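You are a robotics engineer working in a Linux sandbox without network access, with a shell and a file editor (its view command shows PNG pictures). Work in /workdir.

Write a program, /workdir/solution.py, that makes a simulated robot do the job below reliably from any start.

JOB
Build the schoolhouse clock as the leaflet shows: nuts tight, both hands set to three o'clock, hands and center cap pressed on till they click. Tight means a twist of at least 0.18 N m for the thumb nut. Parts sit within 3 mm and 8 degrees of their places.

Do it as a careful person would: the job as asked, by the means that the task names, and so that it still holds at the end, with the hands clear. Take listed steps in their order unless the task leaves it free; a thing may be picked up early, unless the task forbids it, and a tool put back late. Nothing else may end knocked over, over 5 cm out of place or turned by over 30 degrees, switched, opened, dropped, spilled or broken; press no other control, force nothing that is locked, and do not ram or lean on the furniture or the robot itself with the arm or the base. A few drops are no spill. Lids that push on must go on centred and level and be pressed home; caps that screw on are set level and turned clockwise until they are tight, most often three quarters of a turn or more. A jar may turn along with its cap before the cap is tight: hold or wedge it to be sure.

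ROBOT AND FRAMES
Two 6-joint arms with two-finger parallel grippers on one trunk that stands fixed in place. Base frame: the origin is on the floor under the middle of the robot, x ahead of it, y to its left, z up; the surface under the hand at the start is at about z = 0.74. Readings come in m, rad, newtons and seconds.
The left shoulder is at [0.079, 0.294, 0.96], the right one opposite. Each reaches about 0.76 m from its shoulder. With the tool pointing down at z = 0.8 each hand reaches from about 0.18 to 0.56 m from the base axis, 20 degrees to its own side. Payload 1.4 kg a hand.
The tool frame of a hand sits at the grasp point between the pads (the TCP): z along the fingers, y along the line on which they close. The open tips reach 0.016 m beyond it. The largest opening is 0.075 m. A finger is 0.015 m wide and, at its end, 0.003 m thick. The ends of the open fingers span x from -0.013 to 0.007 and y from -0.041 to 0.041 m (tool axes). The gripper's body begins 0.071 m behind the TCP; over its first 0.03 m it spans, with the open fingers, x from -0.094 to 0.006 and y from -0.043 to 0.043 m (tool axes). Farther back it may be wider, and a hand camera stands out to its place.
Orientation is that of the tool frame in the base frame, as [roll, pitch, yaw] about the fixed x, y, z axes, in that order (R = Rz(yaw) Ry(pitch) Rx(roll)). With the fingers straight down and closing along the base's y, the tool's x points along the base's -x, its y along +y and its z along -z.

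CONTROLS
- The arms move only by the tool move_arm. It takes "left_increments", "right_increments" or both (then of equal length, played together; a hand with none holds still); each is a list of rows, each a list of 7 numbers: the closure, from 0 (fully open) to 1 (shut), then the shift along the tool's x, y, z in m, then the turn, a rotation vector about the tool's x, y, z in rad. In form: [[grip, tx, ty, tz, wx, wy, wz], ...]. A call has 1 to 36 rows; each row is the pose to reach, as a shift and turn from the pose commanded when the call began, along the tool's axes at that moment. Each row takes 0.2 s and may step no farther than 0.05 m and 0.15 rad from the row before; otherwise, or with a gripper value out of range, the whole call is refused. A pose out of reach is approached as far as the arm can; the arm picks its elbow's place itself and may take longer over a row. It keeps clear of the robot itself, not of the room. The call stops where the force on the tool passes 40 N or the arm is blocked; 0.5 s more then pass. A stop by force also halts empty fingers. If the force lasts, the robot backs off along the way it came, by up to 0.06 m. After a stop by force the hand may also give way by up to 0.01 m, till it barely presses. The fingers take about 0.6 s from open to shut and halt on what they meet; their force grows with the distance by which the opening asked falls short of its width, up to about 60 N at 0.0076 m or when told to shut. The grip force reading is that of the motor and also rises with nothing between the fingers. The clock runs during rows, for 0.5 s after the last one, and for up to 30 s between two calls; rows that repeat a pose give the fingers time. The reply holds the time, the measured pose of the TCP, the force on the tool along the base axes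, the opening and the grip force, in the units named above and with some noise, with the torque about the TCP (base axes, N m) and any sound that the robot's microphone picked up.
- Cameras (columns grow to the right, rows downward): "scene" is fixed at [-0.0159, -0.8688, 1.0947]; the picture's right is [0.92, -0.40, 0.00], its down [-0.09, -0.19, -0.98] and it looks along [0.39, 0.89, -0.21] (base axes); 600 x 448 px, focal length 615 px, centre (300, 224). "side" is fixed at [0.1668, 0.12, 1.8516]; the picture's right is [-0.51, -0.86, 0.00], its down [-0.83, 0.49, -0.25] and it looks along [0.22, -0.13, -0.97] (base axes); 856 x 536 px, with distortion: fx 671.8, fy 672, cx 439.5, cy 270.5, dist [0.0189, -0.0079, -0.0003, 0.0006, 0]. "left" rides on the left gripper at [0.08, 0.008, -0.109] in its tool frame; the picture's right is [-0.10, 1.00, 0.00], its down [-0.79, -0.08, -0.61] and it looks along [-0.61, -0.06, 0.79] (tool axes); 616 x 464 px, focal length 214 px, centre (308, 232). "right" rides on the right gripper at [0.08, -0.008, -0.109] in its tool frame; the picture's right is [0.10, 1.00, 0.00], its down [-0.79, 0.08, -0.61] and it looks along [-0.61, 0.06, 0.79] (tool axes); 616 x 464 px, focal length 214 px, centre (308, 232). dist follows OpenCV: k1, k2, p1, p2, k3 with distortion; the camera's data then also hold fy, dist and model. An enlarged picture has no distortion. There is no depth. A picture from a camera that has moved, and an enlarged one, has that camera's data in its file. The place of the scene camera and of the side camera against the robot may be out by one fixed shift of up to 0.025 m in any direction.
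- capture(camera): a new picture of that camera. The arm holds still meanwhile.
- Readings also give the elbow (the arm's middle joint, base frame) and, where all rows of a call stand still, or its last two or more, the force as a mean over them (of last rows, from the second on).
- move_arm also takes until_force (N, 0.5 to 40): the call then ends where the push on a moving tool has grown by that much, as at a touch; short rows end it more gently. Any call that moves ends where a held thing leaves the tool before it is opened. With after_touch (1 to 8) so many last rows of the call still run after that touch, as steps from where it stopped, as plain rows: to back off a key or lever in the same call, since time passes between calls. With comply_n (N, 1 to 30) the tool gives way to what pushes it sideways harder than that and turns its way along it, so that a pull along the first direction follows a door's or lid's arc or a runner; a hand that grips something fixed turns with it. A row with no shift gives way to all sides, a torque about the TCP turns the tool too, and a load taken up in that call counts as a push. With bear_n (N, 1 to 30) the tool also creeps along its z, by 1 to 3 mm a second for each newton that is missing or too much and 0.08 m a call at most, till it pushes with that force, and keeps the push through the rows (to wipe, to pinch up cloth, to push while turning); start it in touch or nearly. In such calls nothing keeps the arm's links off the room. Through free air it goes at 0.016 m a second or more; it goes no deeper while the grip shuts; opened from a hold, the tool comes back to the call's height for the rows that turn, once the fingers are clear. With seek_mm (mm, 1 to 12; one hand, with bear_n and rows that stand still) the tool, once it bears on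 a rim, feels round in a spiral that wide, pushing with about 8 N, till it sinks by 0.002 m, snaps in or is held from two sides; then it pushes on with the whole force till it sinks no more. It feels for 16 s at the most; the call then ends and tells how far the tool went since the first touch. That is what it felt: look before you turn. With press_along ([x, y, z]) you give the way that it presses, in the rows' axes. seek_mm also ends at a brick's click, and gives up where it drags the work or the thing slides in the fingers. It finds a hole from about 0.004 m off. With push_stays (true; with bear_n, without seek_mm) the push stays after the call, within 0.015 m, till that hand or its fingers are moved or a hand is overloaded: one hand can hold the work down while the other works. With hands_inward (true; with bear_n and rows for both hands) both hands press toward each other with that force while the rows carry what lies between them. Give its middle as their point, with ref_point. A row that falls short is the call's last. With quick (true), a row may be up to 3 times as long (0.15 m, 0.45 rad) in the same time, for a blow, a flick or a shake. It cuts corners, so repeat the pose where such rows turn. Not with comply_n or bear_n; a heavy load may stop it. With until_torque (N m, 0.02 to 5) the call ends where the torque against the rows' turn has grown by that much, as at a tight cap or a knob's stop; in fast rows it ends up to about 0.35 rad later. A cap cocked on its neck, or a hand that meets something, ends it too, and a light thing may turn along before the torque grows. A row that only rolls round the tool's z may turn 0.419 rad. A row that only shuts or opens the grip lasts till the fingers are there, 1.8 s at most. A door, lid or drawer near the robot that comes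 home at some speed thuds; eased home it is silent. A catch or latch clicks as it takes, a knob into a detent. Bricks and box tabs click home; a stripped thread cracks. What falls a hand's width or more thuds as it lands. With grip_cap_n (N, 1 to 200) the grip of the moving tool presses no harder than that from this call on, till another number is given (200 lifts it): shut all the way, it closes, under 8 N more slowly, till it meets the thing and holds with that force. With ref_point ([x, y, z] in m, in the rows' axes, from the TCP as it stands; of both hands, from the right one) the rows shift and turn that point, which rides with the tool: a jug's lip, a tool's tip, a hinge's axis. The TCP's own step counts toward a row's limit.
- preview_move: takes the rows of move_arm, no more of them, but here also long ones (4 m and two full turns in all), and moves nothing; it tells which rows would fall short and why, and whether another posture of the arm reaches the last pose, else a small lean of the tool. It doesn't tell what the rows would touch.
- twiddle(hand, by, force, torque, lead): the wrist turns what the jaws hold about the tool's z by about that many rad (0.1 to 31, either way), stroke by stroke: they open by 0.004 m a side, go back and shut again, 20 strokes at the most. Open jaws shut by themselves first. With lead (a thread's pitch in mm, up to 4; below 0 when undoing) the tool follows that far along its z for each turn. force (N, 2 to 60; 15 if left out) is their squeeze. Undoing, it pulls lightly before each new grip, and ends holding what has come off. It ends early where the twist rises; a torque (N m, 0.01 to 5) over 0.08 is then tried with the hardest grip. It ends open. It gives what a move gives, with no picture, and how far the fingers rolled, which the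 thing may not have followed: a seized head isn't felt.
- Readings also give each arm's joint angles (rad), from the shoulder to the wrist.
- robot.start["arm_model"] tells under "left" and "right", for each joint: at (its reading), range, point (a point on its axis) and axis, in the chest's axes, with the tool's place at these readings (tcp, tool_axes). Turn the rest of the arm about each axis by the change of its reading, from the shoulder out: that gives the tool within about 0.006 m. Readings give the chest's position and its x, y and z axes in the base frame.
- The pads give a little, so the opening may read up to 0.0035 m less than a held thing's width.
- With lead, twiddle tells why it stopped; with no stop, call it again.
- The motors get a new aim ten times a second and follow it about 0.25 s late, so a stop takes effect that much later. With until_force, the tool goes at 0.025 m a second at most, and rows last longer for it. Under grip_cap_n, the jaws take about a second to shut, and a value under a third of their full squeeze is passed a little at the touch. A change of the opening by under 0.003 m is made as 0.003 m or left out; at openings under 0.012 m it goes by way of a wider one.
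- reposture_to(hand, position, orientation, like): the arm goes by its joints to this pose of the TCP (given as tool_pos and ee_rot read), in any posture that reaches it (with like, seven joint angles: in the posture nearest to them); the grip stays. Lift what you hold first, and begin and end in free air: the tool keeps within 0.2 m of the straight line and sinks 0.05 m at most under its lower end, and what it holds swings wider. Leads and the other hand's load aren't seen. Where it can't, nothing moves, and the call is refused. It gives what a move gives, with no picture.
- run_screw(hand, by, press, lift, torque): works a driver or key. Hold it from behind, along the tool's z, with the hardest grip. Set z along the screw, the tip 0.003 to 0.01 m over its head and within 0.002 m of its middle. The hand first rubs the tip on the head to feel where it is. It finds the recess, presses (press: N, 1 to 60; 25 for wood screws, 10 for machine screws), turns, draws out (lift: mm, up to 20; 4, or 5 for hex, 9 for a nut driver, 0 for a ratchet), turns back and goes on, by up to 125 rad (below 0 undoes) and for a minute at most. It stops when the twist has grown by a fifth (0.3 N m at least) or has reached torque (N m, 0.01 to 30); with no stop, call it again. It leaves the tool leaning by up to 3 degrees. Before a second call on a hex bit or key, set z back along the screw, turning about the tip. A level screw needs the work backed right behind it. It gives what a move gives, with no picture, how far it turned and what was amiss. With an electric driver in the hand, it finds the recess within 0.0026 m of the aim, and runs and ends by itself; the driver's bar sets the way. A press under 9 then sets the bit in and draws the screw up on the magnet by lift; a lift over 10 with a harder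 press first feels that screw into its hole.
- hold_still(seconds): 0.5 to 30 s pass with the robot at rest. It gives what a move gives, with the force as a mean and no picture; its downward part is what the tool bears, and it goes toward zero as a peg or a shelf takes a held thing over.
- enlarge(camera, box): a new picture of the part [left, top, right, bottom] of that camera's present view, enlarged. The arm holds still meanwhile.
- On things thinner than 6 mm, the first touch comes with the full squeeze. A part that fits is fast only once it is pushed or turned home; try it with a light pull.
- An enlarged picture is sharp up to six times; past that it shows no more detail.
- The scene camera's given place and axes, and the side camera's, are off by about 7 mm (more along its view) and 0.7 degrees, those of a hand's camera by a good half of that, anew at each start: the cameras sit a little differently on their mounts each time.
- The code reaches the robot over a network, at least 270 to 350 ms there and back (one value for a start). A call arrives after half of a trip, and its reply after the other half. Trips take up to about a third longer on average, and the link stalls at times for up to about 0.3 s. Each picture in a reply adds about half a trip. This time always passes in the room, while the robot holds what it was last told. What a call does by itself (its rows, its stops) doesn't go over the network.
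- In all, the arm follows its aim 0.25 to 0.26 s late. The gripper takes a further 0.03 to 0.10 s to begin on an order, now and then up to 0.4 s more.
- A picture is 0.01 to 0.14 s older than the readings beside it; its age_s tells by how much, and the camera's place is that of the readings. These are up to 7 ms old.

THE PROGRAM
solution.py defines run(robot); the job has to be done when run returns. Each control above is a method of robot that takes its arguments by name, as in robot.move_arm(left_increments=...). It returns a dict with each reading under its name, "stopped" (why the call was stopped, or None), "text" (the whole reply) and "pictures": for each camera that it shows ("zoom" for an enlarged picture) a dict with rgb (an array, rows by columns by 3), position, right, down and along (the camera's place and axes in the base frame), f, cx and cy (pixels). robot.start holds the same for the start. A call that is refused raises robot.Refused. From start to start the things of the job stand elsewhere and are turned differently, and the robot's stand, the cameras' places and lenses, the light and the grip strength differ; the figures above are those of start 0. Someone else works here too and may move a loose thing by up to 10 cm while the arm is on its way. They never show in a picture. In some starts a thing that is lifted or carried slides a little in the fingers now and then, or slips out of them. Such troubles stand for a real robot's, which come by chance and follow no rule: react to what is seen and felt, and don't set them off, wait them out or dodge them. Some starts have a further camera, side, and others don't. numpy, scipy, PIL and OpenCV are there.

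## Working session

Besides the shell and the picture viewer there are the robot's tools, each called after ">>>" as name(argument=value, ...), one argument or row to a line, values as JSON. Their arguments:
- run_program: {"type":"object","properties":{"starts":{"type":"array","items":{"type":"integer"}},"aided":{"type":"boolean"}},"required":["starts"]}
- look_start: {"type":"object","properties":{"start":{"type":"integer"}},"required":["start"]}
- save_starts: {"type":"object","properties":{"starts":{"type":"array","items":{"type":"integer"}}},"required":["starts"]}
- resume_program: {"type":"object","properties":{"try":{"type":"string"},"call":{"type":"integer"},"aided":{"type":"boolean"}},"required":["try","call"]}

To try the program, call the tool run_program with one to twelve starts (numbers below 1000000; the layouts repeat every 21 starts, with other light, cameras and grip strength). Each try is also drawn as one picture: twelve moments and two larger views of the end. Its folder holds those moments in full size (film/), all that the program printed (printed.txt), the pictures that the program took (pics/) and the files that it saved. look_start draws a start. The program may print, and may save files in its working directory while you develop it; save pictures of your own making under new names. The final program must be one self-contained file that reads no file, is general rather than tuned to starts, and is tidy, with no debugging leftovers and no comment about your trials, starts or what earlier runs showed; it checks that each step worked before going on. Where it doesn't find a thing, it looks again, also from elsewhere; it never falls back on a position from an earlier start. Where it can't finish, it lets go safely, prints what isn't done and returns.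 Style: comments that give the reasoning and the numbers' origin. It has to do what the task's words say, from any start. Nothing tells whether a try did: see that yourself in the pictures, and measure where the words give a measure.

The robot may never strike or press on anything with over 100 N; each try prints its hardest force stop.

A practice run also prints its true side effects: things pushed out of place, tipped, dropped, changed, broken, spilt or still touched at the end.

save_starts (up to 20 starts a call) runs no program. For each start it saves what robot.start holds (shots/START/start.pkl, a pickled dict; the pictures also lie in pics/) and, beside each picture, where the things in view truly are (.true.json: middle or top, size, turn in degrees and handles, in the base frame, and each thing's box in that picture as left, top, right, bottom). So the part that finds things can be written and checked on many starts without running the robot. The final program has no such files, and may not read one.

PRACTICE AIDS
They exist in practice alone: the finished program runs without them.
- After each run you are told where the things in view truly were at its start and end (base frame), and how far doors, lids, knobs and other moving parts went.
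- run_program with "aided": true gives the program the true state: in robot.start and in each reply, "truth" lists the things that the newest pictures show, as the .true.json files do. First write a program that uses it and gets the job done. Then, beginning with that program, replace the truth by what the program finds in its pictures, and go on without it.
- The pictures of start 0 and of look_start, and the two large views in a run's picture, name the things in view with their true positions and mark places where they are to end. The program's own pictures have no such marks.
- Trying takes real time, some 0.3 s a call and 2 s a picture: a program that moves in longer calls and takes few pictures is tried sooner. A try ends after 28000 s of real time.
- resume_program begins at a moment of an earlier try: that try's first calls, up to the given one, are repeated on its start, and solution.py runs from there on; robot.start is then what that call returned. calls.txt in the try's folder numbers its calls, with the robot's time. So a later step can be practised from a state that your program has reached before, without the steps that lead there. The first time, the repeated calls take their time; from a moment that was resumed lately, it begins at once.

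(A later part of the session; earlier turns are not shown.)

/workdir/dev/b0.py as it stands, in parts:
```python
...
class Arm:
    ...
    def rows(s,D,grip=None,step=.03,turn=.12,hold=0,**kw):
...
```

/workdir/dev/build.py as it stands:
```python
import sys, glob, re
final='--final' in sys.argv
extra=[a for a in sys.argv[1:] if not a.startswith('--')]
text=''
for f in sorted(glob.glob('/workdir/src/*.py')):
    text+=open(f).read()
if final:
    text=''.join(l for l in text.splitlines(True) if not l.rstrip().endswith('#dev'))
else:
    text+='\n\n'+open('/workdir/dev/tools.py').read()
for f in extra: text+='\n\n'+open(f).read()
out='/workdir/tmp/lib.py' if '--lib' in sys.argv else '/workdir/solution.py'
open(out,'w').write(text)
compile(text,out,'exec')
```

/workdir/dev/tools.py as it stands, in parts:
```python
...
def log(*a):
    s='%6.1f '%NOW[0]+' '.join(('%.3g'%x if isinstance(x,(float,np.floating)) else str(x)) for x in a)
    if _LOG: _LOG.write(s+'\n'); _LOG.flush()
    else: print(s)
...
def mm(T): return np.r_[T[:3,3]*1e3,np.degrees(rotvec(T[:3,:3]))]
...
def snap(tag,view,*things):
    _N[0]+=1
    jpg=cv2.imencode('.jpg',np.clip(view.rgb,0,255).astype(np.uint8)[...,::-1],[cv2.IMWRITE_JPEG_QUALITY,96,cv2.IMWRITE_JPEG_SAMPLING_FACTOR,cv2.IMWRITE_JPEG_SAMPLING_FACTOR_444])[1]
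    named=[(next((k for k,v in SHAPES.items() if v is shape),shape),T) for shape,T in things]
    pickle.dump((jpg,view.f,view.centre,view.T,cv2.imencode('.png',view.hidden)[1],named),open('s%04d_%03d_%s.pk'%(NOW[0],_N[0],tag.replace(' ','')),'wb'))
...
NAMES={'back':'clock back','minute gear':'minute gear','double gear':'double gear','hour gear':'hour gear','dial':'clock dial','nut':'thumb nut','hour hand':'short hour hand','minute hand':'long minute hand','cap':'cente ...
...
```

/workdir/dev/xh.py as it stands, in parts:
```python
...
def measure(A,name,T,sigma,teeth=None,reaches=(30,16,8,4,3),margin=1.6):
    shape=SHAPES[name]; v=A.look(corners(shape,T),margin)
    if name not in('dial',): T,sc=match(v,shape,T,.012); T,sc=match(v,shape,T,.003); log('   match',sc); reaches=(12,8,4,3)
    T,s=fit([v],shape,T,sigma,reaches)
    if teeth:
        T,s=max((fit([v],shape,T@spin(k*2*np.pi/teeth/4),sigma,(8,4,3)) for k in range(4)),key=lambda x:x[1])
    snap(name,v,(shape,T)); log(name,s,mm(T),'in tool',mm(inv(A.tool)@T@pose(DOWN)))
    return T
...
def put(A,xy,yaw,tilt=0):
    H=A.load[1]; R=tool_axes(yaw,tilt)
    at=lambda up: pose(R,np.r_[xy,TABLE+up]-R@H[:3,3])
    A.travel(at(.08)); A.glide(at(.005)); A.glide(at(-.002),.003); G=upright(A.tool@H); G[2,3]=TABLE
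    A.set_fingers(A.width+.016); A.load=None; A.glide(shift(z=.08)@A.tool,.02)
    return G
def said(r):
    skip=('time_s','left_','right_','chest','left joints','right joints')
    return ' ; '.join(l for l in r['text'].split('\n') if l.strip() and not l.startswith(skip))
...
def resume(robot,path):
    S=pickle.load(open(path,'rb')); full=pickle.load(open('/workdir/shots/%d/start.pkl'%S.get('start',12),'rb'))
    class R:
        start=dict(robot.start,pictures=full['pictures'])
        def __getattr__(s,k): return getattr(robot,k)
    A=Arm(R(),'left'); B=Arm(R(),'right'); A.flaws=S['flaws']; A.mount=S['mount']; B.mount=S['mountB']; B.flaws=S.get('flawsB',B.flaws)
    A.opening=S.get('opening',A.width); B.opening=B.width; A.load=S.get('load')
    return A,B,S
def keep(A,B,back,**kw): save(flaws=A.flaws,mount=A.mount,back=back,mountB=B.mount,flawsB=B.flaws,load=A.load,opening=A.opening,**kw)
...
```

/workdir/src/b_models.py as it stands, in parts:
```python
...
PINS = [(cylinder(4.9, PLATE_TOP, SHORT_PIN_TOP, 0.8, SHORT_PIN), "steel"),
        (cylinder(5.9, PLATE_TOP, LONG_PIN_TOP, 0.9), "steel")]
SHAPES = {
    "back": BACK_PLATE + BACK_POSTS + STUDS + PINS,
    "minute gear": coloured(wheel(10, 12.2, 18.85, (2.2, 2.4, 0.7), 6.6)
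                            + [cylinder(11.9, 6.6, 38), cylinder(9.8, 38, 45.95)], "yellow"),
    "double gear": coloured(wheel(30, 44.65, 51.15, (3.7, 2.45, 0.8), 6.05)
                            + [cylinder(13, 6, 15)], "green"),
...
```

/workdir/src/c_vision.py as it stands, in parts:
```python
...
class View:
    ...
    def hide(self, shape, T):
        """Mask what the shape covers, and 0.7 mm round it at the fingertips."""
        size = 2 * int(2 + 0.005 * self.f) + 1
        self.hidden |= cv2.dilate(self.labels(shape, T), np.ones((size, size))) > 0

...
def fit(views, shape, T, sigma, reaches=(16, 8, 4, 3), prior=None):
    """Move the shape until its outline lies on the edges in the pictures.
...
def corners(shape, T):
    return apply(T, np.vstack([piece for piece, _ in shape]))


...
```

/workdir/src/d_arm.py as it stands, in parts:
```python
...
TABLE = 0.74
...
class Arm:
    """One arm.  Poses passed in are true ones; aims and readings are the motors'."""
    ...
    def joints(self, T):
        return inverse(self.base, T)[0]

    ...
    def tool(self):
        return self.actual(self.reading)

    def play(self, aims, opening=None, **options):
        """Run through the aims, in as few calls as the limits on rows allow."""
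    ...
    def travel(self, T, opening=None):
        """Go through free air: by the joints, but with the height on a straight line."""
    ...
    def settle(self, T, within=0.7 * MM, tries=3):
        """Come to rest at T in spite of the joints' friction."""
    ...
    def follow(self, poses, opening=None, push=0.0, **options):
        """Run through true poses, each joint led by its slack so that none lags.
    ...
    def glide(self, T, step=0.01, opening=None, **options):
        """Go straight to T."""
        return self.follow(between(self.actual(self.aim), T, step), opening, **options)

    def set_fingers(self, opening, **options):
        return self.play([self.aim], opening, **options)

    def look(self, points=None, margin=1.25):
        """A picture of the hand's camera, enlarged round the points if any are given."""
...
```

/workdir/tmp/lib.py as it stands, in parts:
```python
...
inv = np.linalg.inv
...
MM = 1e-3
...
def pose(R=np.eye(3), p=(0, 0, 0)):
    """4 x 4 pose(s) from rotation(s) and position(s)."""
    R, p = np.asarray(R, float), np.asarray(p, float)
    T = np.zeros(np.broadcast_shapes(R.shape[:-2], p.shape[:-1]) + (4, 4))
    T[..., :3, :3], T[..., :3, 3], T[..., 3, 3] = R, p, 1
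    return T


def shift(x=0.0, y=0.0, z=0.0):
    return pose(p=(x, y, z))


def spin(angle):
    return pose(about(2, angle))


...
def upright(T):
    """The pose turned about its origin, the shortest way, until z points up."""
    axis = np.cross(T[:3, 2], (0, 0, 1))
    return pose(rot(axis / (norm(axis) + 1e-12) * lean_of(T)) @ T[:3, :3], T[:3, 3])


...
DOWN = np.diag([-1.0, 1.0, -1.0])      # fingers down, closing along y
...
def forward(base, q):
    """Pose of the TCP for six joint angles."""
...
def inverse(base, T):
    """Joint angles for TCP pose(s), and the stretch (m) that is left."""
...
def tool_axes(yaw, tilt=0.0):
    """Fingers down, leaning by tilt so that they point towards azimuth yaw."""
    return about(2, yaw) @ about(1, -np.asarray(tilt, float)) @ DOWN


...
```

View /workdir/runs/021_start12/film.png

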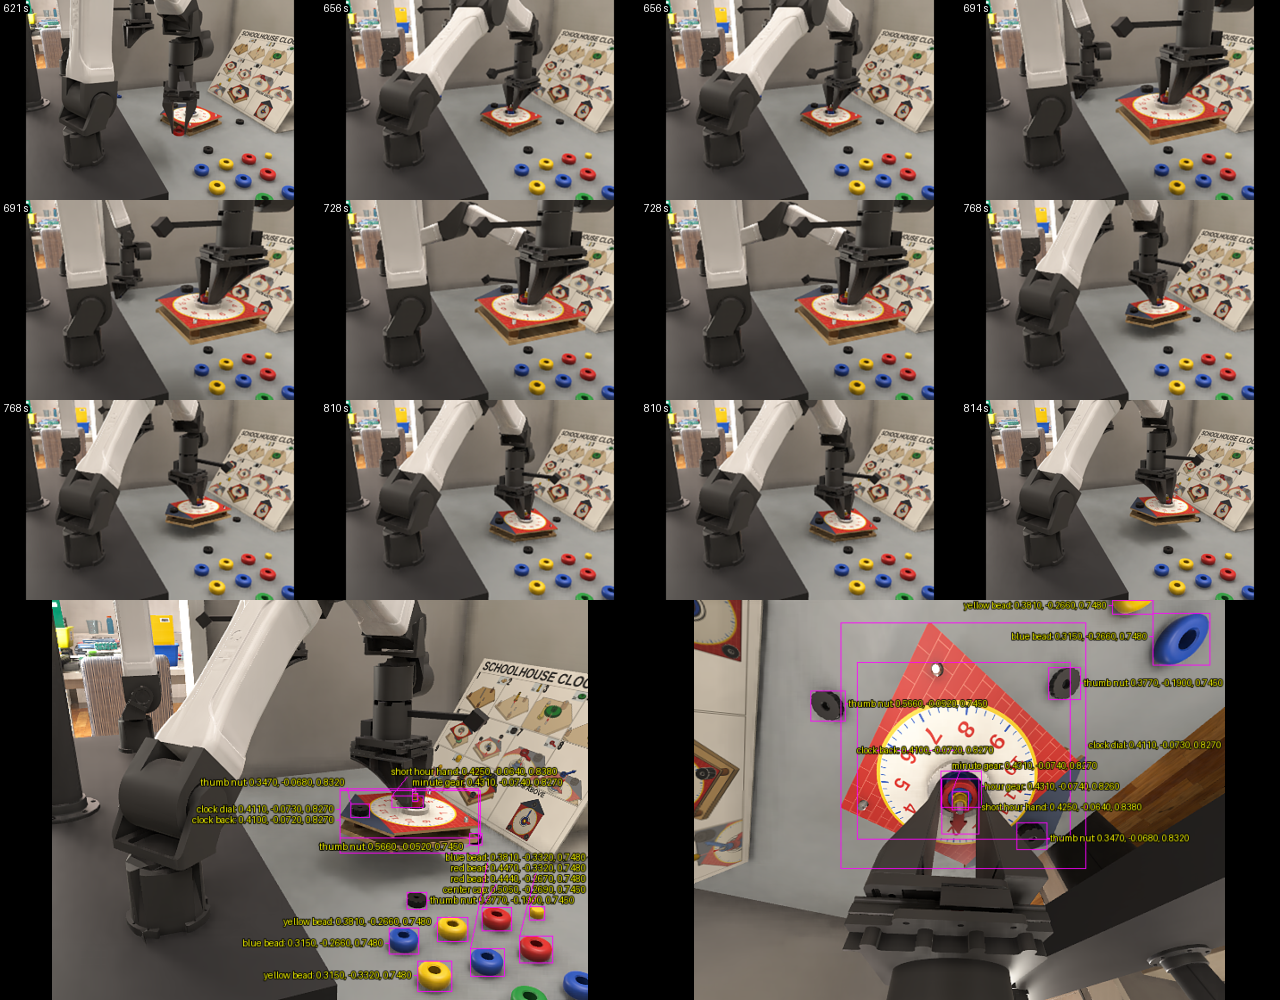

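```bash
cd /workdir
cat dev/x2.py dev/x3.py dev/x4.py dev/x5.py; ls runs/004_start5 runs/005_start9 runs/006_start0 runs/007_start15 | head -60
```

```text
def err(A,G): return (A.reading[:3,3]-G[:3,3])@about(2,A.joints(G)[0])*1e3
def run(robot):
    rng=np.random.default_rng(1)
    for side,s in (('left',1),('right',-1)):
        A=Arm(robot,side); A.flaws*=0
        for r,az,roll in ((.42,-.6,0),(.33,0,1.),(.46,-.3,-1.6)):
            G0=pose(tool_axes(s*az+roll),A.base*(1,1,0)+(r*np.cos(az),s*r*np.sin(az),.86))
            A.travel(G0); log(side,r,'stretch',inverse(A.base,G0)[1]*1e3,A.joints(G0),'travel',err(A,G0))
            A.settle(G0,tries=1); log('  dither',err(A,G0))
            d=np.sign(A.joints(shift(z=-.01)@G0)-A.joints(G0)); d[[0,4,5]]=1
            lag=SLACK*d*.8
            for k in range(5):
                G=shift(*rng.normal(0,.001,2))@G0; q=A.joints(G)
                up=A.joints(shift(z=.008)@G)-SLACK*d*1.3-d*[.004,0,0,0,.004,.004]
                A.play([forward(A.base,x) for x in (up,up,(up+q+lag)/2,q+lag)])
                e=A.joints(A.reading)-q; lag=lag-e*(1 if k==0 else .6)
                log('  swing',err(A,G),e*1e3,lag*1e3)
            for dz in (3,3,3,5,5,5,10,10):
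                G=shift(z=-dz*MM)@G; q=A.joints(G); l=lag*[0,1,1,1,0,0]
                A.play([forward(A.base,q+l)]); e=A.joints(A.reading)-q; lag=lag-e*.5
                log('  step',dz,err(A,G),e*1e3)
        A.travel(pose(DOWN,(.25,s*.42,.98)))
def insert(A,name,back,xy,entry,final,yaw):
    H=A.load[1]; R=tool_axes(yaw); teeth=GR[name][2]
    def goal(z): return pose(R,apply(back,np.r_[xy,z]*MM)-R@H[:3,3])
    def show(tag):
        b=see_back(A,back); P=inv(b)@A.tool@H
        log('>>',tag,'part on back',mm(P)-[*xy,0,0,0,0],A.reply['left_ft_force'],said(A.reply)); return b,P[2,3]*1e3
    A.travel(goal(max(entry+15,80))); log('stretch',inverse(A.base,A.reading)[1]*1e3,A.joints(A.reading)); back,z=show('above')
    A.settle(goal(entry+10),tries=2); back,z=show('settled')
    A.glide(goal(entry+2.5),.004); back,z=show('near')
    A.glide(goal(entry-5),.003); back,z=show('in?')
    if z>entry-2:
        A.play([A.aim]*3,bear_n=8,seek_mm=4); back,z=show('seek')
        H=inv(A.tool)@measure(A,name,A.tool@H,[.002,.0005,.002,.01,.06,.3],teeth); A.load=(A.load[0],H)
    A.glide(goal(final+8),.006); back,z=show('low')
    A.glide(goal(final-2),.003); back,z=show('down')
    if z>final+2.5:
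        T=A.aim
        for a in (.1,.2,-.1,-.2,0):
            A.play([T@spin(a)]*2); back,z=show('wiggle')
            if z<final+1.5: break
    A.set_fingers(A.width+.008); A.load=None; A.glide(shift(z=.07)@A.tool,.02)
    b=see_back(A,back); G=measure(A,name,b@shift(*np.r_[xy,final]*MM),[.001,.001,.005,.01,.01,.3],teeth); log('RESULT',name,mm(inv(b)@G))
    return b
def run(robot):
    A=Arm(robot,'left'); B=Arm(robot,'right'); find_mount(A); find_mount(B)
    B.travel(pose(DOWN,(.3,-.35,.97)))
    C,back=calibrate(A,truths(robot.start,'back')[0])
    G=truths(robot.start,'minute gear')[0]
    pick(A,'minute gear',G,azim(A,G[:3,3]))
    back=insert(A,'minute gear',back,(0,0),61.2,8.1,azim(A,back[:3,3])-1.75)
    G=truths(robot.start,'double gear')[0]
    pick(A,'double gear',G,azim(A,G[:3,3]),tip=1.5,width=51)
    back=insert(A,'double gear',back,(32.25,0),23.4,8.1,yaw_of(back)+np.pi)
    save(flaws=A.flaws,mount=A.mount,back=back,mountB=B.mount)
def run(robot):
    A,B,S=resume(robot,'/workdir/runs/010_start12/state.pkl'); back=S['back']
    A.travel(PARK['left'],.075)
    C=Calibration(B); shape=SHAPES['back']
    for dy,tilt,at in [(0,.5,(.02,0,.2)),(.9,.3,(0,-.12,.17)),(-.9,.3,(0,.12,.17)),(0,0,(-.09,0,.16))]:
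        p=apply(back,(0,.015,0)); B.travel(vantage(p,azim(B,p)+dy,tilt,at)); v=B.look(corners(shape,back),1.6)
        T,s=fit([v],shape,back,LOOSE,(80,60,40,24,16,8,4,3)); snap('backB',v,(shape,T)); b=C.add('back',T); log('backB',s,mm(T),mm(b),B.flaws*1e3,inverse(B.base,B.reading)[1])
    G=truths(robot.capture(camera='right'),'hour gear')[0]
    pick(B,'hour gear',G,azim(B,G[:3,3])+1.5)
    G=put(B,(.31,.02),azim(B,(.31,.02,0))); B.travel(PARK['right'])
    pick(A,'hour gear',G,azim(A,G[:3,3]))
    back=insert(A,'hour gear',back,(0,0),61.2,14.7,azim(A,back[:3,3])-1.75)
    G=tr('dial'); yaw=azim(A,back[:3,3])-1.5
    y0=wrap(yaw-yaw_of(back)+yaw_of(G)); log('dial yaw',y0,azim(A,G[:3,3]))
    keep(A,B,back)
def run(robot):
    A,B,S=resume(robot,'/workdir/runs/011_start12/state.pkl'); back=S['back']
    G=tr('dial'); y0=-.2
    H=pick(A,'dial',G,y0)
    snap('held',A.look(),(SHAPES['dial'],A.tool@H))
    def goal(z): return back@shift(z=z*MM)@inv(H)
    A.travel(goal(85)@shift(x=-.05)); log('stretch',inverse(A.base,A.reading)[1]*1e3,A.joints(A.reading))
    back=see_back(A,back); back=see_back(A,back)
    def show(tag):
        P=inv(back)@A.tool@H; log('>>',tag,mm(P),A.reply['left_ft_force'],said(A.reply)); snap(tag,A.look(),(SHAPES['dial'],A.tool@H),(STUDS+PINS,back)); return P[2,3]*1e3
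    A.glide(goal(70)); show('over'); A.glide(goal(48)); A.settle(goal(46),tries=2); show('settled')
    A.glide(goal(37.5),.004); show('near'); A.glide(goal(29),.003); z=show('in')
    if z>33:
        A.play([A.aim]*3,bear_n=8,seek_mm=4); show('seek')
    A.glide(goal(22),.003); show('down')
    A.set_fingers(A.width+.012); A.load=None; A.glide(shift(z=.08)@A.tool,.02)
    D=measure(A,'dial',back@shift(z=.0245),[.003]*3+[.02]*3); log('RESULT',mm(inv(back)@D)); back=D@shift(z=-.0245)
    G=tr('nut',0); log('nut',G[:3,3])
    H=pick(A,'nut',G,azim(A,G[:3,3])-1.2)
    keep(A,B,back)
runs/004_start5:
calls.txt
film
film.png
pics
printed.txt
solution.py

runs/005_start9:
calls.txt
film
film.png
log.pkl
pics
printed.txt
solution.py

runs/006_start0:
calls.txt
film
film.png
log.pkl
out.txt
pics
printed.txt
solution.py

runs/007_start15:
calls.txt
film
film.png
log.pkl
pics
printed.txt
solution.py
```

```bash
cd /workdir && sed -n 1,200p runs/005_start9/solution.py | tail -45 | cut -c1-200; head -c 2500 runs/006_start0/out.txt
```

```text
exec(open('/workdir/dev/b0.py').read())
def run(robot):
    L=Arm(robot,'left'); R=Arm(robot,'right')
    c=np.array(thing(robot,'clock back')[0]['centre'])
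    t0=time.time()
    L.to(pose(DOWN,[c[0],c[1],.87]),hold=2); print(L.err(),time.time()-t0)
    L.shot(); L.shot([205,150,411,305],'fing')
    for g in (.3,.6,.8,1.):
        L.rows(np.eye(4),grip=g,hold=2); print(g,L.r['left_gripper_width'],L.r['left_grip_force']); L.shot([205,170,411,325],'fing')
    L.rows(np.eye(4),grip=0,hold=2)
    # small steps
    for ax in range(3):
        for d in [1]*6+[-1]*8+[1]*2:
            v=np.zeros(3); v[ax]=d*.001
            a=L.T
            L.to(pose(L.cmd[:3,:3],L.cmd[:3,3]+v))
            print('step',ax,d,np.round((L.T-a)[:3,3]*1e3,1),*L.err(),L.r['left_ft_force'])
    print(time.time()-t0,L.r['time_s'])
    for dx,dy,z,yaw,tilt in [(0,0,.87,0,0),(.05,0,.87,0,0),(.05,0,.87,1,0),(.05,0,.87,-1,0),(.05,0,.87,-2,0),(.05,.05,.95,0,0),(.1,-.05,.87,0,0),(.1,0,.87,0,-.4),(.0,0,.9,0,-.6),(-.05,-.1,.9,0,0),(0,0
        L.to(pose(rz(yaw)@ry(tilt)@DOWN,[c[0]+dx,c[1]+dy,z]),hold=2); print(*L.err(),L.r['left_ft_force'],L.r['left_joint angles'],L.r['stopped'])
        L.shot([102,40,514,350],'back')
    print(time.time()-t0,L.r['time_s']); print(L.r['text']); print(LOG[-1]['keys'])
    save()
1 [ -4  19 -15   7  10   7] [ 3 -4  1  0  3 -1] [-1.2 -1.2 -1.3]
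2 [ 5  0 -6  9 -8 -2] [ 0  1  1 -6 -2  3] [-1.3  0.5  0.6]
0 [-2 -9 -1  1 -4  0] [ 1  1 -7 -1 -3  1] [-2.4  0.5 -1.4]
1 [ -6  -2 -13   6   3   7] [-3  2 -3  0  0 -1] [-0.2  1.   0.1]
2 [ -9  37 -46  26   1  11] [ 0  4 -1 -3 -1  0] [-0.6  0.3  1.4]
0 [ -7 -16   9  -5   1   7] [-1 -4 -3  0 -1  0] [-0.7  1.1 -2. ]
1 [  1  18 -17   1   4  -3] [-2  1 -6  6  4  1] [-0.4  0.2 -0.9]
2 [ -8 -10  -2   4  13   9] [-7  2 -5  7  2  8] [ 0.5  2.  -0.4]
0 [ -2  24 -32  16  -6   8] [ -2   7 -12   2  -2   0] [-1.8  1.8 -0.1]
1 [ -4 -16   5  -3  -5   1] [ 0 -1 -5 -2  1  3] [-1.7  1.3 -1.9]
2 [ -4 -11   8  -1  10   4] [ 2  0 -2  3  2  0] [-0.7 -0.6 -0.6]
0 [  8  16 -15   7  -7  -1] [ 1  6 -9  5 -2 -1] [-1.3  0.1 -0.5]
1 [  5   4   3 -11  -8  -4] [ 0 -4  1  0 -2 -1] [-0.4  0.2 -1.5]
2 [ -2  17 -15   8   5   6] [-3 -3  3 -3  4  2] [-0.6  0.9 -0.8]
0 [  0 -20  -1   1  -9  -6] [-1 -7  4 -1 -2 -1] [-0.1  1.  -1.6]
1 [ -5  23 -26  11   7  11] [ 0 -2  1  2 -2 -2] [ 0.5  0.5 -0.6]
2 [  3  24 -18   4  -2  -7] [-2  2 -2  3  1  2] [-0.4  0.8  0. ]
0 [ -2 -18   4  -4   8   8] [  0 -12  13 -10   1  -1] [ 0.1 -0.3 -2.1]
1 [ 6  9  7  6  4 -8] [ 0 -6  4 -5  1  0] [-0.4 -0.7 -1.5]
2 [ -5 -10   3  -5   8  14] [ 1  4 -6  1 -2 -1] [-0.8 -1.1  0. ]
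0 [  6 -12   5  -6 -10  -8] [ 1 -6 -1 -2 -2 -1] [-1.  -1.  -2.7]
1 [ -3  -7   6 -12  -7   0] [-2  3 -6  1 -1  2] [-1.8  0.2 -0.5]
2 [  4  24 -27  12   4  -5] [ -1   4 -19  11   2   0] [-1.1 -1.  -2.9]
0 [  3   1 -31  16   4  -6] [-1 -3  2 -4 -1  0] [-0.8  0.  -0.5]
```

```bash
cd /workdir && cat > dev/x13.py <<'EOF'
def run(robot):
    out={}
    for side,s in (('right',-1),('left',1)):
        A=Arm(robot,side); A.flaws*=0
        r,az,roll=(.44,.3,-.45*s)
        G0=pose(tool_axes(-s*az+roll),A.base*(1,1,0)+(r*np.cos(az),-s*r*np.sin(az),.87))
        A.travel(G0); q0=A.joints(G0)
        for j in range(5):
            A.settle(G0,tries=1); A.play([G0]); rows=[]
            big={0:12,1:36,2:28,3:18,4:14}[j]; st={0:1,1:3,2:2,3:1.5,4:1}[j]
            for d in np.r_[np.arange(0,big,st),np.arange(big,-big,-st)]:
                A.play([forward(A.base,q0+np.eye(6)[j]*d*1e-3)]); rows.append(np.r_[d,(A.joints(A.reading)-q0)*1e3])
            out[side,j]=np.array(rows)
        A.travel(pose(DOWN,(.25,s*.3,.98)))
    pickle.dump(out,open('ramps.pkl','wb'))
EOF
python3 dev/build.py dev/x13.py; python3 -c "import matplotlib" 
```

```text
Traceback (most recent call last):
  File "<string>", line 1, in <module>
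    import matplotlib
ModuleNotFoundError: No module named 'matplotlib'
```

>>> run_program(
  starts=[12],
)

```text
start 12: the program ran to its end; ended at 459 s after 408 calls; force stops 0; side effects: none; picture: runs/022_start12/film.png
truly, at the start (base frame, m): clock back middle [0.46, 0.066, 0.77], turned 85.0 degrees; minute gear middle [0.31, 0.107, 0.763], turned 84.0 degrees; double gear middle [0.26, 0.011, 0.747], turned 131.0 degrees; hour gear middle [0.527, -0.179, 0.755], turned -43.0 degrees; clock dial middle [0.403, 0.308, 0.746], turned 20.0 degrees; thumb nut middle [0.342, -0.076, 0.745], turned 39.0 degrees; thumb nut middle [0.564, -0.07, 0.745], turned 64.0 degrees; thumb nut middle [0.377, -0.19, 0.745], turned 69.0 degrees; short hour hand middle [0.284, -0.204, 0.744], turned 65.0 degrees; long minute hand middle [0.244, 0.332, 0.744], turned 4.0 degrees; center cap middle [0.507, -0.267, 0.745], turned 36.0 degrees; blue bead middle [0.315, -0.266, 0.748], turned -90.0 degrees; yellow bead middle [0.381, -0.266, 0.748], turned -90.0 degrees; red bead middle [0.447, -0.266, 0.748], turned -90.0 degrees; yellow bead middle [0.315, -0.332, 0.748], turned -90.0 degrees; blue bead middle [0.381, -0.332, 0.748], turned -90.0 degrees
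truly, at the end (base frame, m): clock back middle [0.46, 0.066, 0.77], turned 85.0 degrees; minute gear middle [0.31, 0.107, 0.763], turned 84.0 degrees; double gear middle [0.26, 0.011, 0.747], turned 131.0 degrees; hour gear middle [0.527, -0.179, 0.755], turned -43.0 degrees; clock dial middle [0.403, 0.308, 0.746], turned 20.0 degrees; thumb nut middle [0.342, -0.076, 0.745], turned 39.0 degrees; thumb nut middle [0.564, -0.07, 0.745], turned 64.0 degrees; thumb nut middle [0.377, -0.19, 0.745], turned 69.0 degrees; short hour hand middle [0.284, -0.204, 0.744], turned 65.0 degrees; long minute hand middle [0.244, 0.332, 0.744], turned 4.0 degrees; center cap middle [0.507, -0.267, 0.745], turned 36.0 degrees; blue bead middle [0.315, -0.266, 0.748], turned -90.0 degrees; yellow bead middle [0.315, -0.332, 0.748], turned -90.0 degrees; red bead middle [0.315, -0.398, 0.748], turned -90.0 degrees; yellow bead middle [0.381, -0.266, 0.748], turned -90.0 degrees; blue bead middle [0.381, -0.332, 0.748], turned -90.0 degrees
```

```bash
cd /workdir && python3 -c "
import pickle,numpy as np
np.set_printoptions(precision=1,suppress=True,linewidth=220)
o=pickle.load(open('runs/022_start12/ramps.pkl','rb'))
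for (s,j),r in o.items():
    print(s,j,'aim',' '.join('%g'%x for x in r[:,0])) if s=='right' else None
    print(s,j,'   ',' '.join('%.1f'%x for x in r[:,1+j]),' | others range',np.ptp(r[:,1:],axis=0))
"
```

```text
right 0 aim 0 1 2 3 4 5 6 7 8 9 10 11 12 11 10 9 8 7 6 5 4 3 2 1 0 -1 -2 -3 -4 -5 -6 -7 -8 -9 -10 -11
right 0     2.4 2.8 3.0 3.1 2.8 2.7 3.3 3.2 3.2 4.2 5.2 5.6 5.6 5.6 5.8 5.7 4.8 4.8 5.0 2.3 3.1 1.2 2.0 0.5 0.5 -2.6 -2.9 -2.9 -5.1 -5.1 -6.7 -6.7 -7.3 -7.0 -7.0 -8.2  | others range [14.   5.6 19.8 14.4  5.1 11.8]
right 1 aim 0 3 6 9 12 15 18 21 24 27 30 33 36 33 30 27 24 21 18 15 12 9 6 3 0 -3 -6 -9 -12 -15 -18 -21 -24 -27 -30 -33
right 1     -4.5 -3.9 -3.5 6.1 4.8 15.4 13.8 13.8 14.5 29.3 28.0 28.3 39.3 40.3 39.2 39.7 33.4 33.3 33.6 32.1 32.7 24.0 23.2 25.8 23.5 14.6 13.3 12.0 6.5 7.1 -0.4 -3.1 -6.9 -13.5 -12.9 -25.9  | others range [ 3.6 66.1 30.3 24.3  2.8  3.3]
right 2 aim 0 2 4 6 8 10 12 14 16 18 20 22 24 26 28 26 24 22 20 18 16 14 12 10 8 6 4 2 0 -2 -4 -6 -8 -10 -12 -14 -16 -18 -20 -22 -24 -26
right 2     2.9 4.9 6.6 3.0 9.9 13.8 9.2 10.6 11.2 14.3 20.2 20.8 21.0 30.5 31.9 22.8 25.1 25.5 27.7 13.1 12.7 14.0 10.0 13.2 11.2 2.3 5.2 3.9 -5.4 0.2 0.6 -0.4 1.0 -6.3 -9.0 -6.7 -6.6 -20.2 -28.5 -31.8 -31.6 -39.3  | others range [ 5.2  5.6 71.2 14.3  4.4  6.7]
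right 3 aim 0 1.5 3 4.5 6 7.5 9 10.5 12 13.5 15 16.5 18 16.5 15 13.5 12 10.5 9 7.5 6 4.5 3 1.5 0 -1.5 -3 -4.5 -6 -7.5 -9 -10.5 -12 -13.5 -15 -16.5
right 3     -4.8 -4.8 -11.8 -9.6 -13.3 -10.6 -14.8 -0.6 0.8 4.1 3.7 3.7 4.9 6.2 9.1 6.8 7.1 7.6 -1.1 -1.5 -2.0 -0.7 -0.9 1.8 -15.4 -17.6 -17.3 -19.2 -19.5 -19.6 -19.2 -19.3 -18.7 -22.2 -21.8 -21.7  | others range [ 3.   6.7 24.8 31.2  1.8  2.3]
right 4 aim 0 1 2 3 4 5 6 7 8 9 10 11 12 13 14 13 12 11 10 9 8 7 6 5 4 3 2 1 0 -1 -2 -3 -4 -5 -6 -7 -8 -9 -10 -11 -12 -13
right 4     1.3 2.9 0.7 0.7 0.7 0.7 0.7 0.7 3.4 4.5 4.5 4.5 4.5 4.5 4.5 3.5 4.5 4.5 4.9 4.9 4.0 4.0 4.0 4.0 4.0 -1.6 -1.6 -1.6 -1.6 -0.7 -0.7 -0.3 -0.7 -0.7 -2.5 -3.3 -3.3 -3.3 -3.3 -3.3 -4.1 -4.1  | others range [5.4 5.4 7.8 6.7 9.  3.7]
left 0     0.7 1.6 1.4 1.4 1.5 2.2 3.7 3.8 6.0 6.6 6.6 6.9 8.2 7.9 7.9 6.8 6.7 6.1 6.1 5.2 5.2 4.0 3.2 3.0 2.9 2.9 2.1 1.2 0.1 -0.1 -0.7 -0.9 -3.8 -4.7 -9.4 -10.3  | others range [18.5  5.8 22.1 17.2  1.6  4.4]
left 1     -5.0 -5.0 -3.4 -0.1 1.8 4.7 19.4 18.7 18.9 29.8 31.3 30.8 32.4 35.1 32.6 32.4 32.6 32.2 32.3 30.8 30.9 31.2 27.8 29.9 14.7 14.1 13.6 13.7 -2.4 -4.2 -4.2 -4.3 -11.7 -9.9 -9.7 -11.8  | others range [ 3.1 46.9 34.9 21.3  3.7  2.7]
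left 2     -14.0 -14.0 -12.2 -12.7 -16.1 -12.8 -6.8 -1.5 -0.3 -0.0 11.0 12.9 9.3 21.6 20.4 22.0 21.0 19.0 19.0 11.8 8.8 13.4 10.0 6.6 -9.4 -14.3 -12.6 -10.9 -10.8 -3.6 -3.9 -4.7 -8.0 -14.9 -15.1 -15.1 -30.1 -26.7 -29.2 -31.2 -27.4 -25.9  | others range [ 2.8  7.1 53.2 19.8  2.3  1.9]
left 3     4.3 4.3 4.6 3.1 4.6 4.7 2.7 4.7 4.3 12.6 13.4 14.4 13.2 15.2 16.9 18.7 19.2 12.4 12.3 12.3 14.6 10.6 10.2 10.0 9.5 -0.4 -2.5 -3.0 -5.3 -6.4 -6.3 -5.5 -20.5 -19.2 -18.4 -17.9  | others range [ 2.8  4.8 24.7 39.7  2.1  2.8]
left 4     -3.0 -3.0 -3.0 -1.3 -1.3 3.3 3.3 3.3 4.1 2.1 6.9 6.1 6.1 6.1 6.1 6.9 6.9 6.9 6.9 6.9 6.9 6.1 6.1 5.0 5.8 5.8 5.0 5.0 5.0 0.5 0.5 0.1 0.1 0.1 0.1 0.1 0.1 0.1 0.1 0.1 -5.3 -5.3  | others range [ 4.8 12.6 18.2 10.7 12.1  2.7]
```

```bash
cd /workdir && python3 -c "
import pickle,numpy as np
np.set_printoptions(precision=1,suppress=True,linewidth=220)
o=pickle.load(open('runs/022_start12/ramps.pkl','rb'))
for s in ('right','left'):
  for j in (0,4):
    r=o[s,j]
    for k in range(6): print(s,j,'q%d'%k,' '.join('%.0f'%x for x in r[:,1+k]))
"; sed -n 5,12p runs/022_start12/play.txt | cut -c1-420
```

```text
right 0 q0 2 3 3 3 3 3 3 3 3 4 5 6 6 6 6 6 5 5 5 2 3 1 2 0 0 -3 -3 -3 -5 -5 -7 -7 -7 -7 -7 -8
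right 0 q1 6 5 6 6 5 5 4 5 5 3 3 3 3 3 5 5 4 4 5 2 4 1 1 1 1 2 2 2 2 2 2 2 3 3 3 3
right 0 q2 -8 -5 -8 -7 8 8 10 8 8 9 10 10 10 10 7 6 7 6 5 9 7 10 12 12 12 7 8 8 7 8 8 8 5 4 4 4
right 0 q3 5 4 5 4 -3 -2 -3 -3 -3 -4 -5 -5 -5 -5 -2 -1 -3 -2 -6 -7 -7 -8 -9 -9 -9 -2 -4 -4 -3 -4 -4 -4 -2 -3 -3 -5
right 0 q4 -2 -2 -2 -2 2 2 2 2 2 0 0 0 0 0 -0 -0 0 0 -0 0 0 0 0 0 0 3 1 1 1 1 2 2 2 2 2 1
right 0 q5 -4 -4 -4 -5 3 2 2 2 2 1 4 4 4 4 4 4 5 5 3 3 4 4 4 5 5 5 5 5 6 6 7 7 4 3 3 4
right 4 q0 0 0 2 2 2 2 2 2 -0 2 -0 -0 2 2 2 3 3 3 1 1 -1 -1 -1 -1 -1 1 1 1 1 -1 -0 0 -1 -1 -1 -1 -0 -2 -2 -2 -1 -2
right 4 q1 -3 -5 -3 -1 -1 -1 -1 -2 -2 -3 -2 -2 -0 -0 -1 -3 -0 -0 -2 -3 -5 -4 -4 -4 -4 -4 -3 -3 -3 -2 -2 -2 -1 -2 -2 -1 -2 -2 -2 -2 -0 -0
right 4 q2 3 6 1 -2 -2 -1 -0 0 0 3 2 2 -2 -2 1 4 -2 -2 1 3 5 4 4 3 3 4 2 2 2 -0 0 1 -0 1 2 3 4 4 4 5 1 2
right 4 q3 -1 -6 -2 -0 -0 -1 -1 -2 -2 -1 -1 -1 1 1 -0 -4 1 1 -2 -2 -3 -3 -3 -2 -2 -3 -2 -2 -2 -1 -1 -2 -1 -2 -3 -4 -4 -4 -4 -4 -1 -1
right 4 q4 1 3 1 1 1 1 1 1 3 4 4 4 4 4 4 3 4 4 5 5 4 4 4 4 4 -2 -2 -2 -2 -1 -1 -0 -1 -1 -2 -3 -3 -3 -3 -3 -4 -4
right 4 q5 2 2 2 2 2 2 2 2 -1 1 1 1 -1 -1 -1 -0 -0 -0 -1 -0 -1 -0 -0 -0 -0 -1 -1 -1 -0 -0 -1 0 -0 -0 -0 -0 -1 0 0 0 -0 -1
left 0 q0 1 2 1 1 2 2 4 4 6 7 7 7 8 8 8 7 7 6 6 5 5 4 3 3 3 3 2 1 0 -0 -1 -1 -4 -5 -9 -10
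left 0 q1 4 2 3 3 3 4 4 3 4 2 2 2 1 1 1 1 0 2 2 0 0 2 0 1 1 -2 -0 -0 1 1 1 2 2 1 -0 -1
left 0 q2 -4 -0 -2 -2 -3 -4 -4 -2 5 9 9 8 8 8 8 9 8 6 6 9 8 6 9 8 7 11 9 8 7 6 5 5 -2 -0 -11 -11
left 0 q3 -1 -2 -1 -1 -1 -1 -1 -2 -6 -9 -9 -7 -9 -8 -8 -8 -9 -7 -7 -10 -9 -6 -8 -7 -6 -10 -9 -9 -8 -8 -7 -7 -1 -3 7 5
left 0 q4 1 1 1 1 1 1 1 1 2 1 1 1 2 2 2 2 1 2 2 1 1 2 1 2 1 1 1 1 1 1 1 1 1 1 2 1
left 0 q5 1 -0 -0 -0 -0 -1 -2 -2 -2 -2 -2 -1 -2 -2 -2 -0 -0 0 0 -1 -1 0 -1 -1 -4 -3 -4 -3 -4 -3 -3 -3 -2 -1 -1 -2
left 4 q0 1 1 1 2 2 0 -1 0 0 1 0 2 1 1 1 1 1 1 1 -1 -1 0 0 0 0 -0 -1 -1 -1 -0 0 -0 1 -0 -1 -1 -1 -1 -2 -2 -3 -2
left 4 q1 9 8 8 2 2 -3 -2 -1 -3 -2 -2 -1 -2 -2 -2 -1 -1 -1 -1 -2 -1 -2 -3 -2 -1 -0 -0 -0 -3 -4 -3 -1 -1 -2 -1 -1 -1 -2 -2 -2 -2 -3
left 4 q2 7 7 7 16 16 23 21 19 18 16 11 8 11 11 11 10 8 8 8 10 9 11 11 13 12 10 10 10 15 16 11 8 8 7 6 6 6 8 8 8 5 6
left 4 q3 -4 -3 -3 -4 -4 -9 -8 -6 -7 -6 -2 -1 -4 -4 -4 -2 -1 -1 -1 -2 -1 -3 -4 -4 -1 -0 -2 -2 -5 -7 -3 -2 -2 -2 -1 -0 -1 -1 -1 -2 2 2
left 4 q4 -3 -3 -3 -1 -1 3 3 3 4 2 7 6 6 6 6 7 7 7 7 7 7 6 6 5 6 6 5 5 5 1 1 0 0 0 0 0 0 0 0 0 -5 -5
left 4 q5 1 0 0 2 2 1 2 1 2 1 1 2 3 2 2 2 3 3 3 2 2 1 3 1 1 2 3 3 3 2 1 2 1 2 1 1 1 1 1 2 2 2
  10.2 play right n=1 {} | time_s: 10.2 ; left_tool_pos: [0.2571, 0.0878, 1.0206] ; left_ee_rot: [-3.131, -0.002, 3.14] ; left_ft_force: [0.2, -0.6, -0.8] ; left_wrist_torque: [0.0, -0.05, 0.02] ; left_gripper_width: 0.075 ; left_grip_force: 0.1 ; left_joint angles: [0.717, 0.195, 0.0, 1.45, 1.491, 1.56, 0.714] ; left_elbow: [0.1139, 0.2529, 1.219] ; right_tool_pos: [0.4799, -0.169, 0.8692] ; right_ee_rot: [3.142, -0
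  11.3 play right n=1 {} | time_s: 11.3 ; left_tool_pos: [0.2571, 0.0878, 1.0206] ; left_ee_rot: [-3.131, -0.002, 3.14] ; left_ft_force: [0.1, 0.6, 0.0] ; left_wrist_torque: [-0.02, -0.04, 0.03] ; left_gripper_width: 0.075 ; left_grip_force: 0.0 ; left_joint angles: [0.717, 0.195, 0.0, 1.45, 1.491, 1.56, 0.714] ; left_elbow: [0.1139, 0.2529, 1.219] ; right_tool_pos: [0.4801, -0.1688, 0.8692] ; right_ee_rot: [3.142, -
  12.3 play right n=1 {} | time_s: 12.3 ; left_tool_pos: [0.2571, 0.0878, 1.0206] ; left_ee_rot: [-3.131, -0.002, 3.14] ; left_ft_force: [-0.2, 0.0, -0.7] ; left_wrist_torque: [-0.01, -0.03, 0.0] ; left_gripper_width: 0.075 ; left_grip_force: 0.0 ; left_joint angles: [0.717, 0.195, 0.0, 1.45, 1.491, 1.56, 0.714] ; left_elbow: [0.1139, 0.2529, 1.219] ; right_tool_pos: [0.48, -0.1688, 0.8692] ; right_ee_rot: [3.142, -0
  13.3 play right n=1 {} | time_s: 13.3 ; left_tool_pos: [0.2571, 0.0878, 1.0206] ; left_ee_rot: [-3.131, -0.002, 3.14] ; left_ft_force: [1.4, 0.4, 0.0] ; left_wrist_torque: [0.01, -0.02, 0.01] ; left_gripper_width: 0.075 ; left_grip_force: 0.0 ; left_joint angles: [0.717, 0.195, 0.0, 1.45, 1.491, 1.56, 0.714] ; left_elbow: [0.1139, 0.2529, 1.219] ; right_tool_pos: [0.4782, -0.1693, 0.8661] ; right_ee_rot: [3.136, -0
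  14.4 play right n=1 {} | time_s: 14.4 ; left_tool_pos: [0.2571, 0.0878, 1.0206] ; left_ee_rot: [-3.131, -0.002, 3.14] ; left_ft_force: [-0.2, 0.3, -0.3] ; left_wrist_torque: [-0.02, -0.03, 0.0] ; left_gripper_width: 0.075 ; left_grip_force: 0.0 ; left_joint angles: [0.717, 0.195, 0.0, 1.45, 1.491, 1.56, 0.714] ; left_elbow: [0.1139, 0.2529, 1.219] ; right_tool_pos: [0.4782, -0.1693, 0.8661] ; right_ee_rot: [3.136, 
  15.4 play right n=1 {} | time_s: 15.4 ; left_tool_pos: [0.2571, 0.0878, 1.0206] ; left_ee_rot: [-3.131, -0.002, 3.14] ; left_ft_force: [0.1, 0.6, 0.6] ; left_wrist_torque: [-0.01, 0.02, 0.0] ; left_gripper_width: 0.075 ; left_grip_force: 0.1 ; left_joint angles: [0.717, 0.195, 0.0, 1.45, 1.491, 1.56, 0.714] ; left_elbow: [0.1139, 0.2529, 1.219] ; right_tool_pos: [0.478, -0.1691, 0.866] ; right_ee_rot: [3.136, -0.00
  16.5 play right n=1 {} | time_s: 16.5 ; left_tool_pos: [0.2571, 0.0878, 1.0206] ; left_ee_rot: [-3.131, -0.002, 3.14] ; left_ft_force: [0.9, -0.2, -0.5] ; left_wrist_torque: [-0.01, 0.0, -0.01] ; left_gripper_width: 0.075 ; left_grip_force: 0.0 ; left_joint angles: [0.717, 0.195, 0.0, 1.45, 1.491, 1.56, 0.714] ; left_elbow: [0.1139, 0.2529, 1.219] ; right_tool_pos: [0.4781, -0.1691, 0.8661] ; right_ee_rot: [3.136, 
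  17.5 play right n=1 {} | time_s: 17.5 ; left_tool_pos: [0.2571, 0.0878, 1.0206] ; left_ee_rot: [-3.131, -0.002, 3.14] ; left_ft_force: [-0.5, 0.2, -0.8] ; left_wrist_torque: [0.0, 0.0, -0.05] ; left_gripper_width: 0.075 ; left_grip_force: 0.0 ; left_joint angles: [0.717, 0.195, 0.0, 1.45, 1.491, 1.56, 0.714] ; left_elbow: [0.1139, 0.2529, 1.219] ; right_tool_pos: [0.4781, -0.1691, 0.8661] ; right_ee_rot: [3.136, -0
```

```bash
cd /workdir
cat > dev/x14.py <<'EOF'
def taps(A,name,st,entry,final,turn,n=24):
    H=A.load[1]; off=np.zeros(3)
    def goal(z): return st['back']@shift(off[0],off[1],z*MM)@spin(turn)@inv(H)
    def show(tag,again=False):
        v=A.look(); v.hide(A.load[0],A.tool@H); D,s=fit([v],SHAPES['dial'],st['back']@shift(z=.024),[.006]*2+[.002,.005,.005,.1],(20,12,8,4,3,2)); st['back']=b=D@shift(z=-.024); P=inv(b)@A.tool@H
        snap(tag,v,(SHAPES['dial'],D))
        log('>>',tag,s,mm(P),A.width,A.reply[A.side+'_ft_force'],said(A.reply),[(t['yaw'],t['tilt'],t['foot_top_z'][0]) for t in A.reply.get('truth',[]) if t['name']==NAMES[name]],'back',mm(b)[[0,1,2,5]]); return P
    A.travel(goal(85)); log('stretch',inverse(A.base,A.reading)[1]*1e3,A.joints(A.reading)); show('above')
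    A.settle(goal(72),tries=1); show('settled')
    A.glide(goal(entry+3),.004); show('near')
    for k in range(n):
        A.follow([goal(entry+5),goal(entry+5)]+[goal(entry+z) for z in (3,1.5,0,-1.5,-3)],push=[0,0,0,0,0,1,2]); P=show('tap')
        if k%6==0: snap('zoom',A.look(corners(A.load[0],A.tool@H),1.2),(A.load[0],A.tool@H),(PINS,st['back']))
        off[:2]-=.5*P[:2,3]
        if P[2,3]<(entry-2)*MM and k>14: break
    z=P[2,3]*1e3
    for push in (4,6,8,10,12,14,16,18):
        A.follow([goal(z-1)],push=push); z=show('push %d'%push)[2,3]*1e3
        if 'snap' in A.reply['text'] or 'click' in A.reply['text']: break
    A.follow([A.tool]); A.set_fingers(A.width+.012); A.glide(shift(z=.06)@A.tool); show('after'); A.load=None
    G=measure(A,name,st['back']@shift(z=final*MM)@spin(turn),[.001,.001,.005,.01,.01,.1]); log('RESULT',mm(inv(st['back'])@G))
def run(robot):
    A,B,S=resume(robot,'/workdir/runs/018_start12/state.pkl'); st={'back':upright(S['back'])}; st['back'][2,3]=TABLE; B.load=S['loadB']; B.opening=0
    taps(B,'hour hand',st,45,36.5,0)
    keep(A,B,st['back'])
EOF
python3 dev/build.py dev/xh.py dev/x14.py
```

```text
(no output)
```

>>> resume_program(
  try="018_start12",
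  call=402,
  aided=true,
)

```text
start 12: the program ran to its end; ended at 701 s after 60 calls; force stops 0; side effects: none; picture: runs/023_start12/film.png
truly, at the start (base frame, m): clock back middle [0.46, 0.066, 0.77], turned 85.0 degrees; minute gear middle [0.31, 0.107, 0.763], turned 84.0 degrees; double gear middle [0.26, 0.011, 0.747], turned 131.0 degrees; hour gear middle [0.527, -0.179, 0.755], turned -43.0 degrees; clock dial middle [0.403, 0.308, 0.746], turned 20.0 degrees; thumb nut middle [0.342, -0.076, 0.745], turned 39.0 degrees; thumb nut middle [0.564, -0.07, 0.745], turned 64.0 degrees; thumb nut middle [0.377, -0.19, 0.745], turned 69.0 degrees; short hour hand middle [0.284, -0.204, 0.744], turned 65.0 degrees; long minute hand middle [0.244, 0.332, 0.744], turned 4.0 degrees; center cap middle [0.507, -0.267, 0.745], turned 36.0 degrees; blue bead middle [0.315, -0.266, 0.748], turned -90.0 degrees; yellow bead middle [0.381, -0.266, 0.748], turned -90.0 degrees; red bead middle [0.447, -0.266, 0.748], turned -90.0 degrees; yellow bead middle [0.315, -0.332, 0.748], turned -90.0 degrees; blue bead middle [0.381, -0.332, 0.748], turned -90.0 degrees
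truly, at the end (base frame, m): clock back middle [0.409, 0.011, 0.77], turned 17.0 degrees; minute gear middle [0.415, -0.009, 0.771], turned -77.0 degrees; hour gear middle [0.415, -0.009, 0.77], turned 115.0 degrees; clock dial middle [0.409, 0.01, 0.77], turned 17.0 degrees; thumb nut middle [0.391, 0.072, 0.773], turned 41.0 degrees; thumb nut middle [0.564, -0.07, 0.745], turned 64.0 degrees; thumb nut middle [0.377, -0.19, 0.745], turned 69.0 degrees; short hour hand middle [0.427, -0.005, 0.781], turned 17.0 degrees; long minute hand middle [0.244, 0.332, 0.744], turned 4.0 degrees; center cap middle [0.507, -0.267, 0.745], turned 36.0 degrees; red bead middle [0.447, -0.266, 0.748], turned -90.0 degrees; yellow bead middle [0.381, -0.266, 0.748], turned -90.0 degrees; blue bead middle [0.315, -0.266, 0.748], turned -90.0 degrees; leaflet middle [0.718, 0.038, 0.873], turned -91.0 degrees; red bead middle [0.447, -0.332, 0.748], turned -90.0 degrees; blue bead middle [0.381, -0.332, 0.748], turned -90.0 degrees
```

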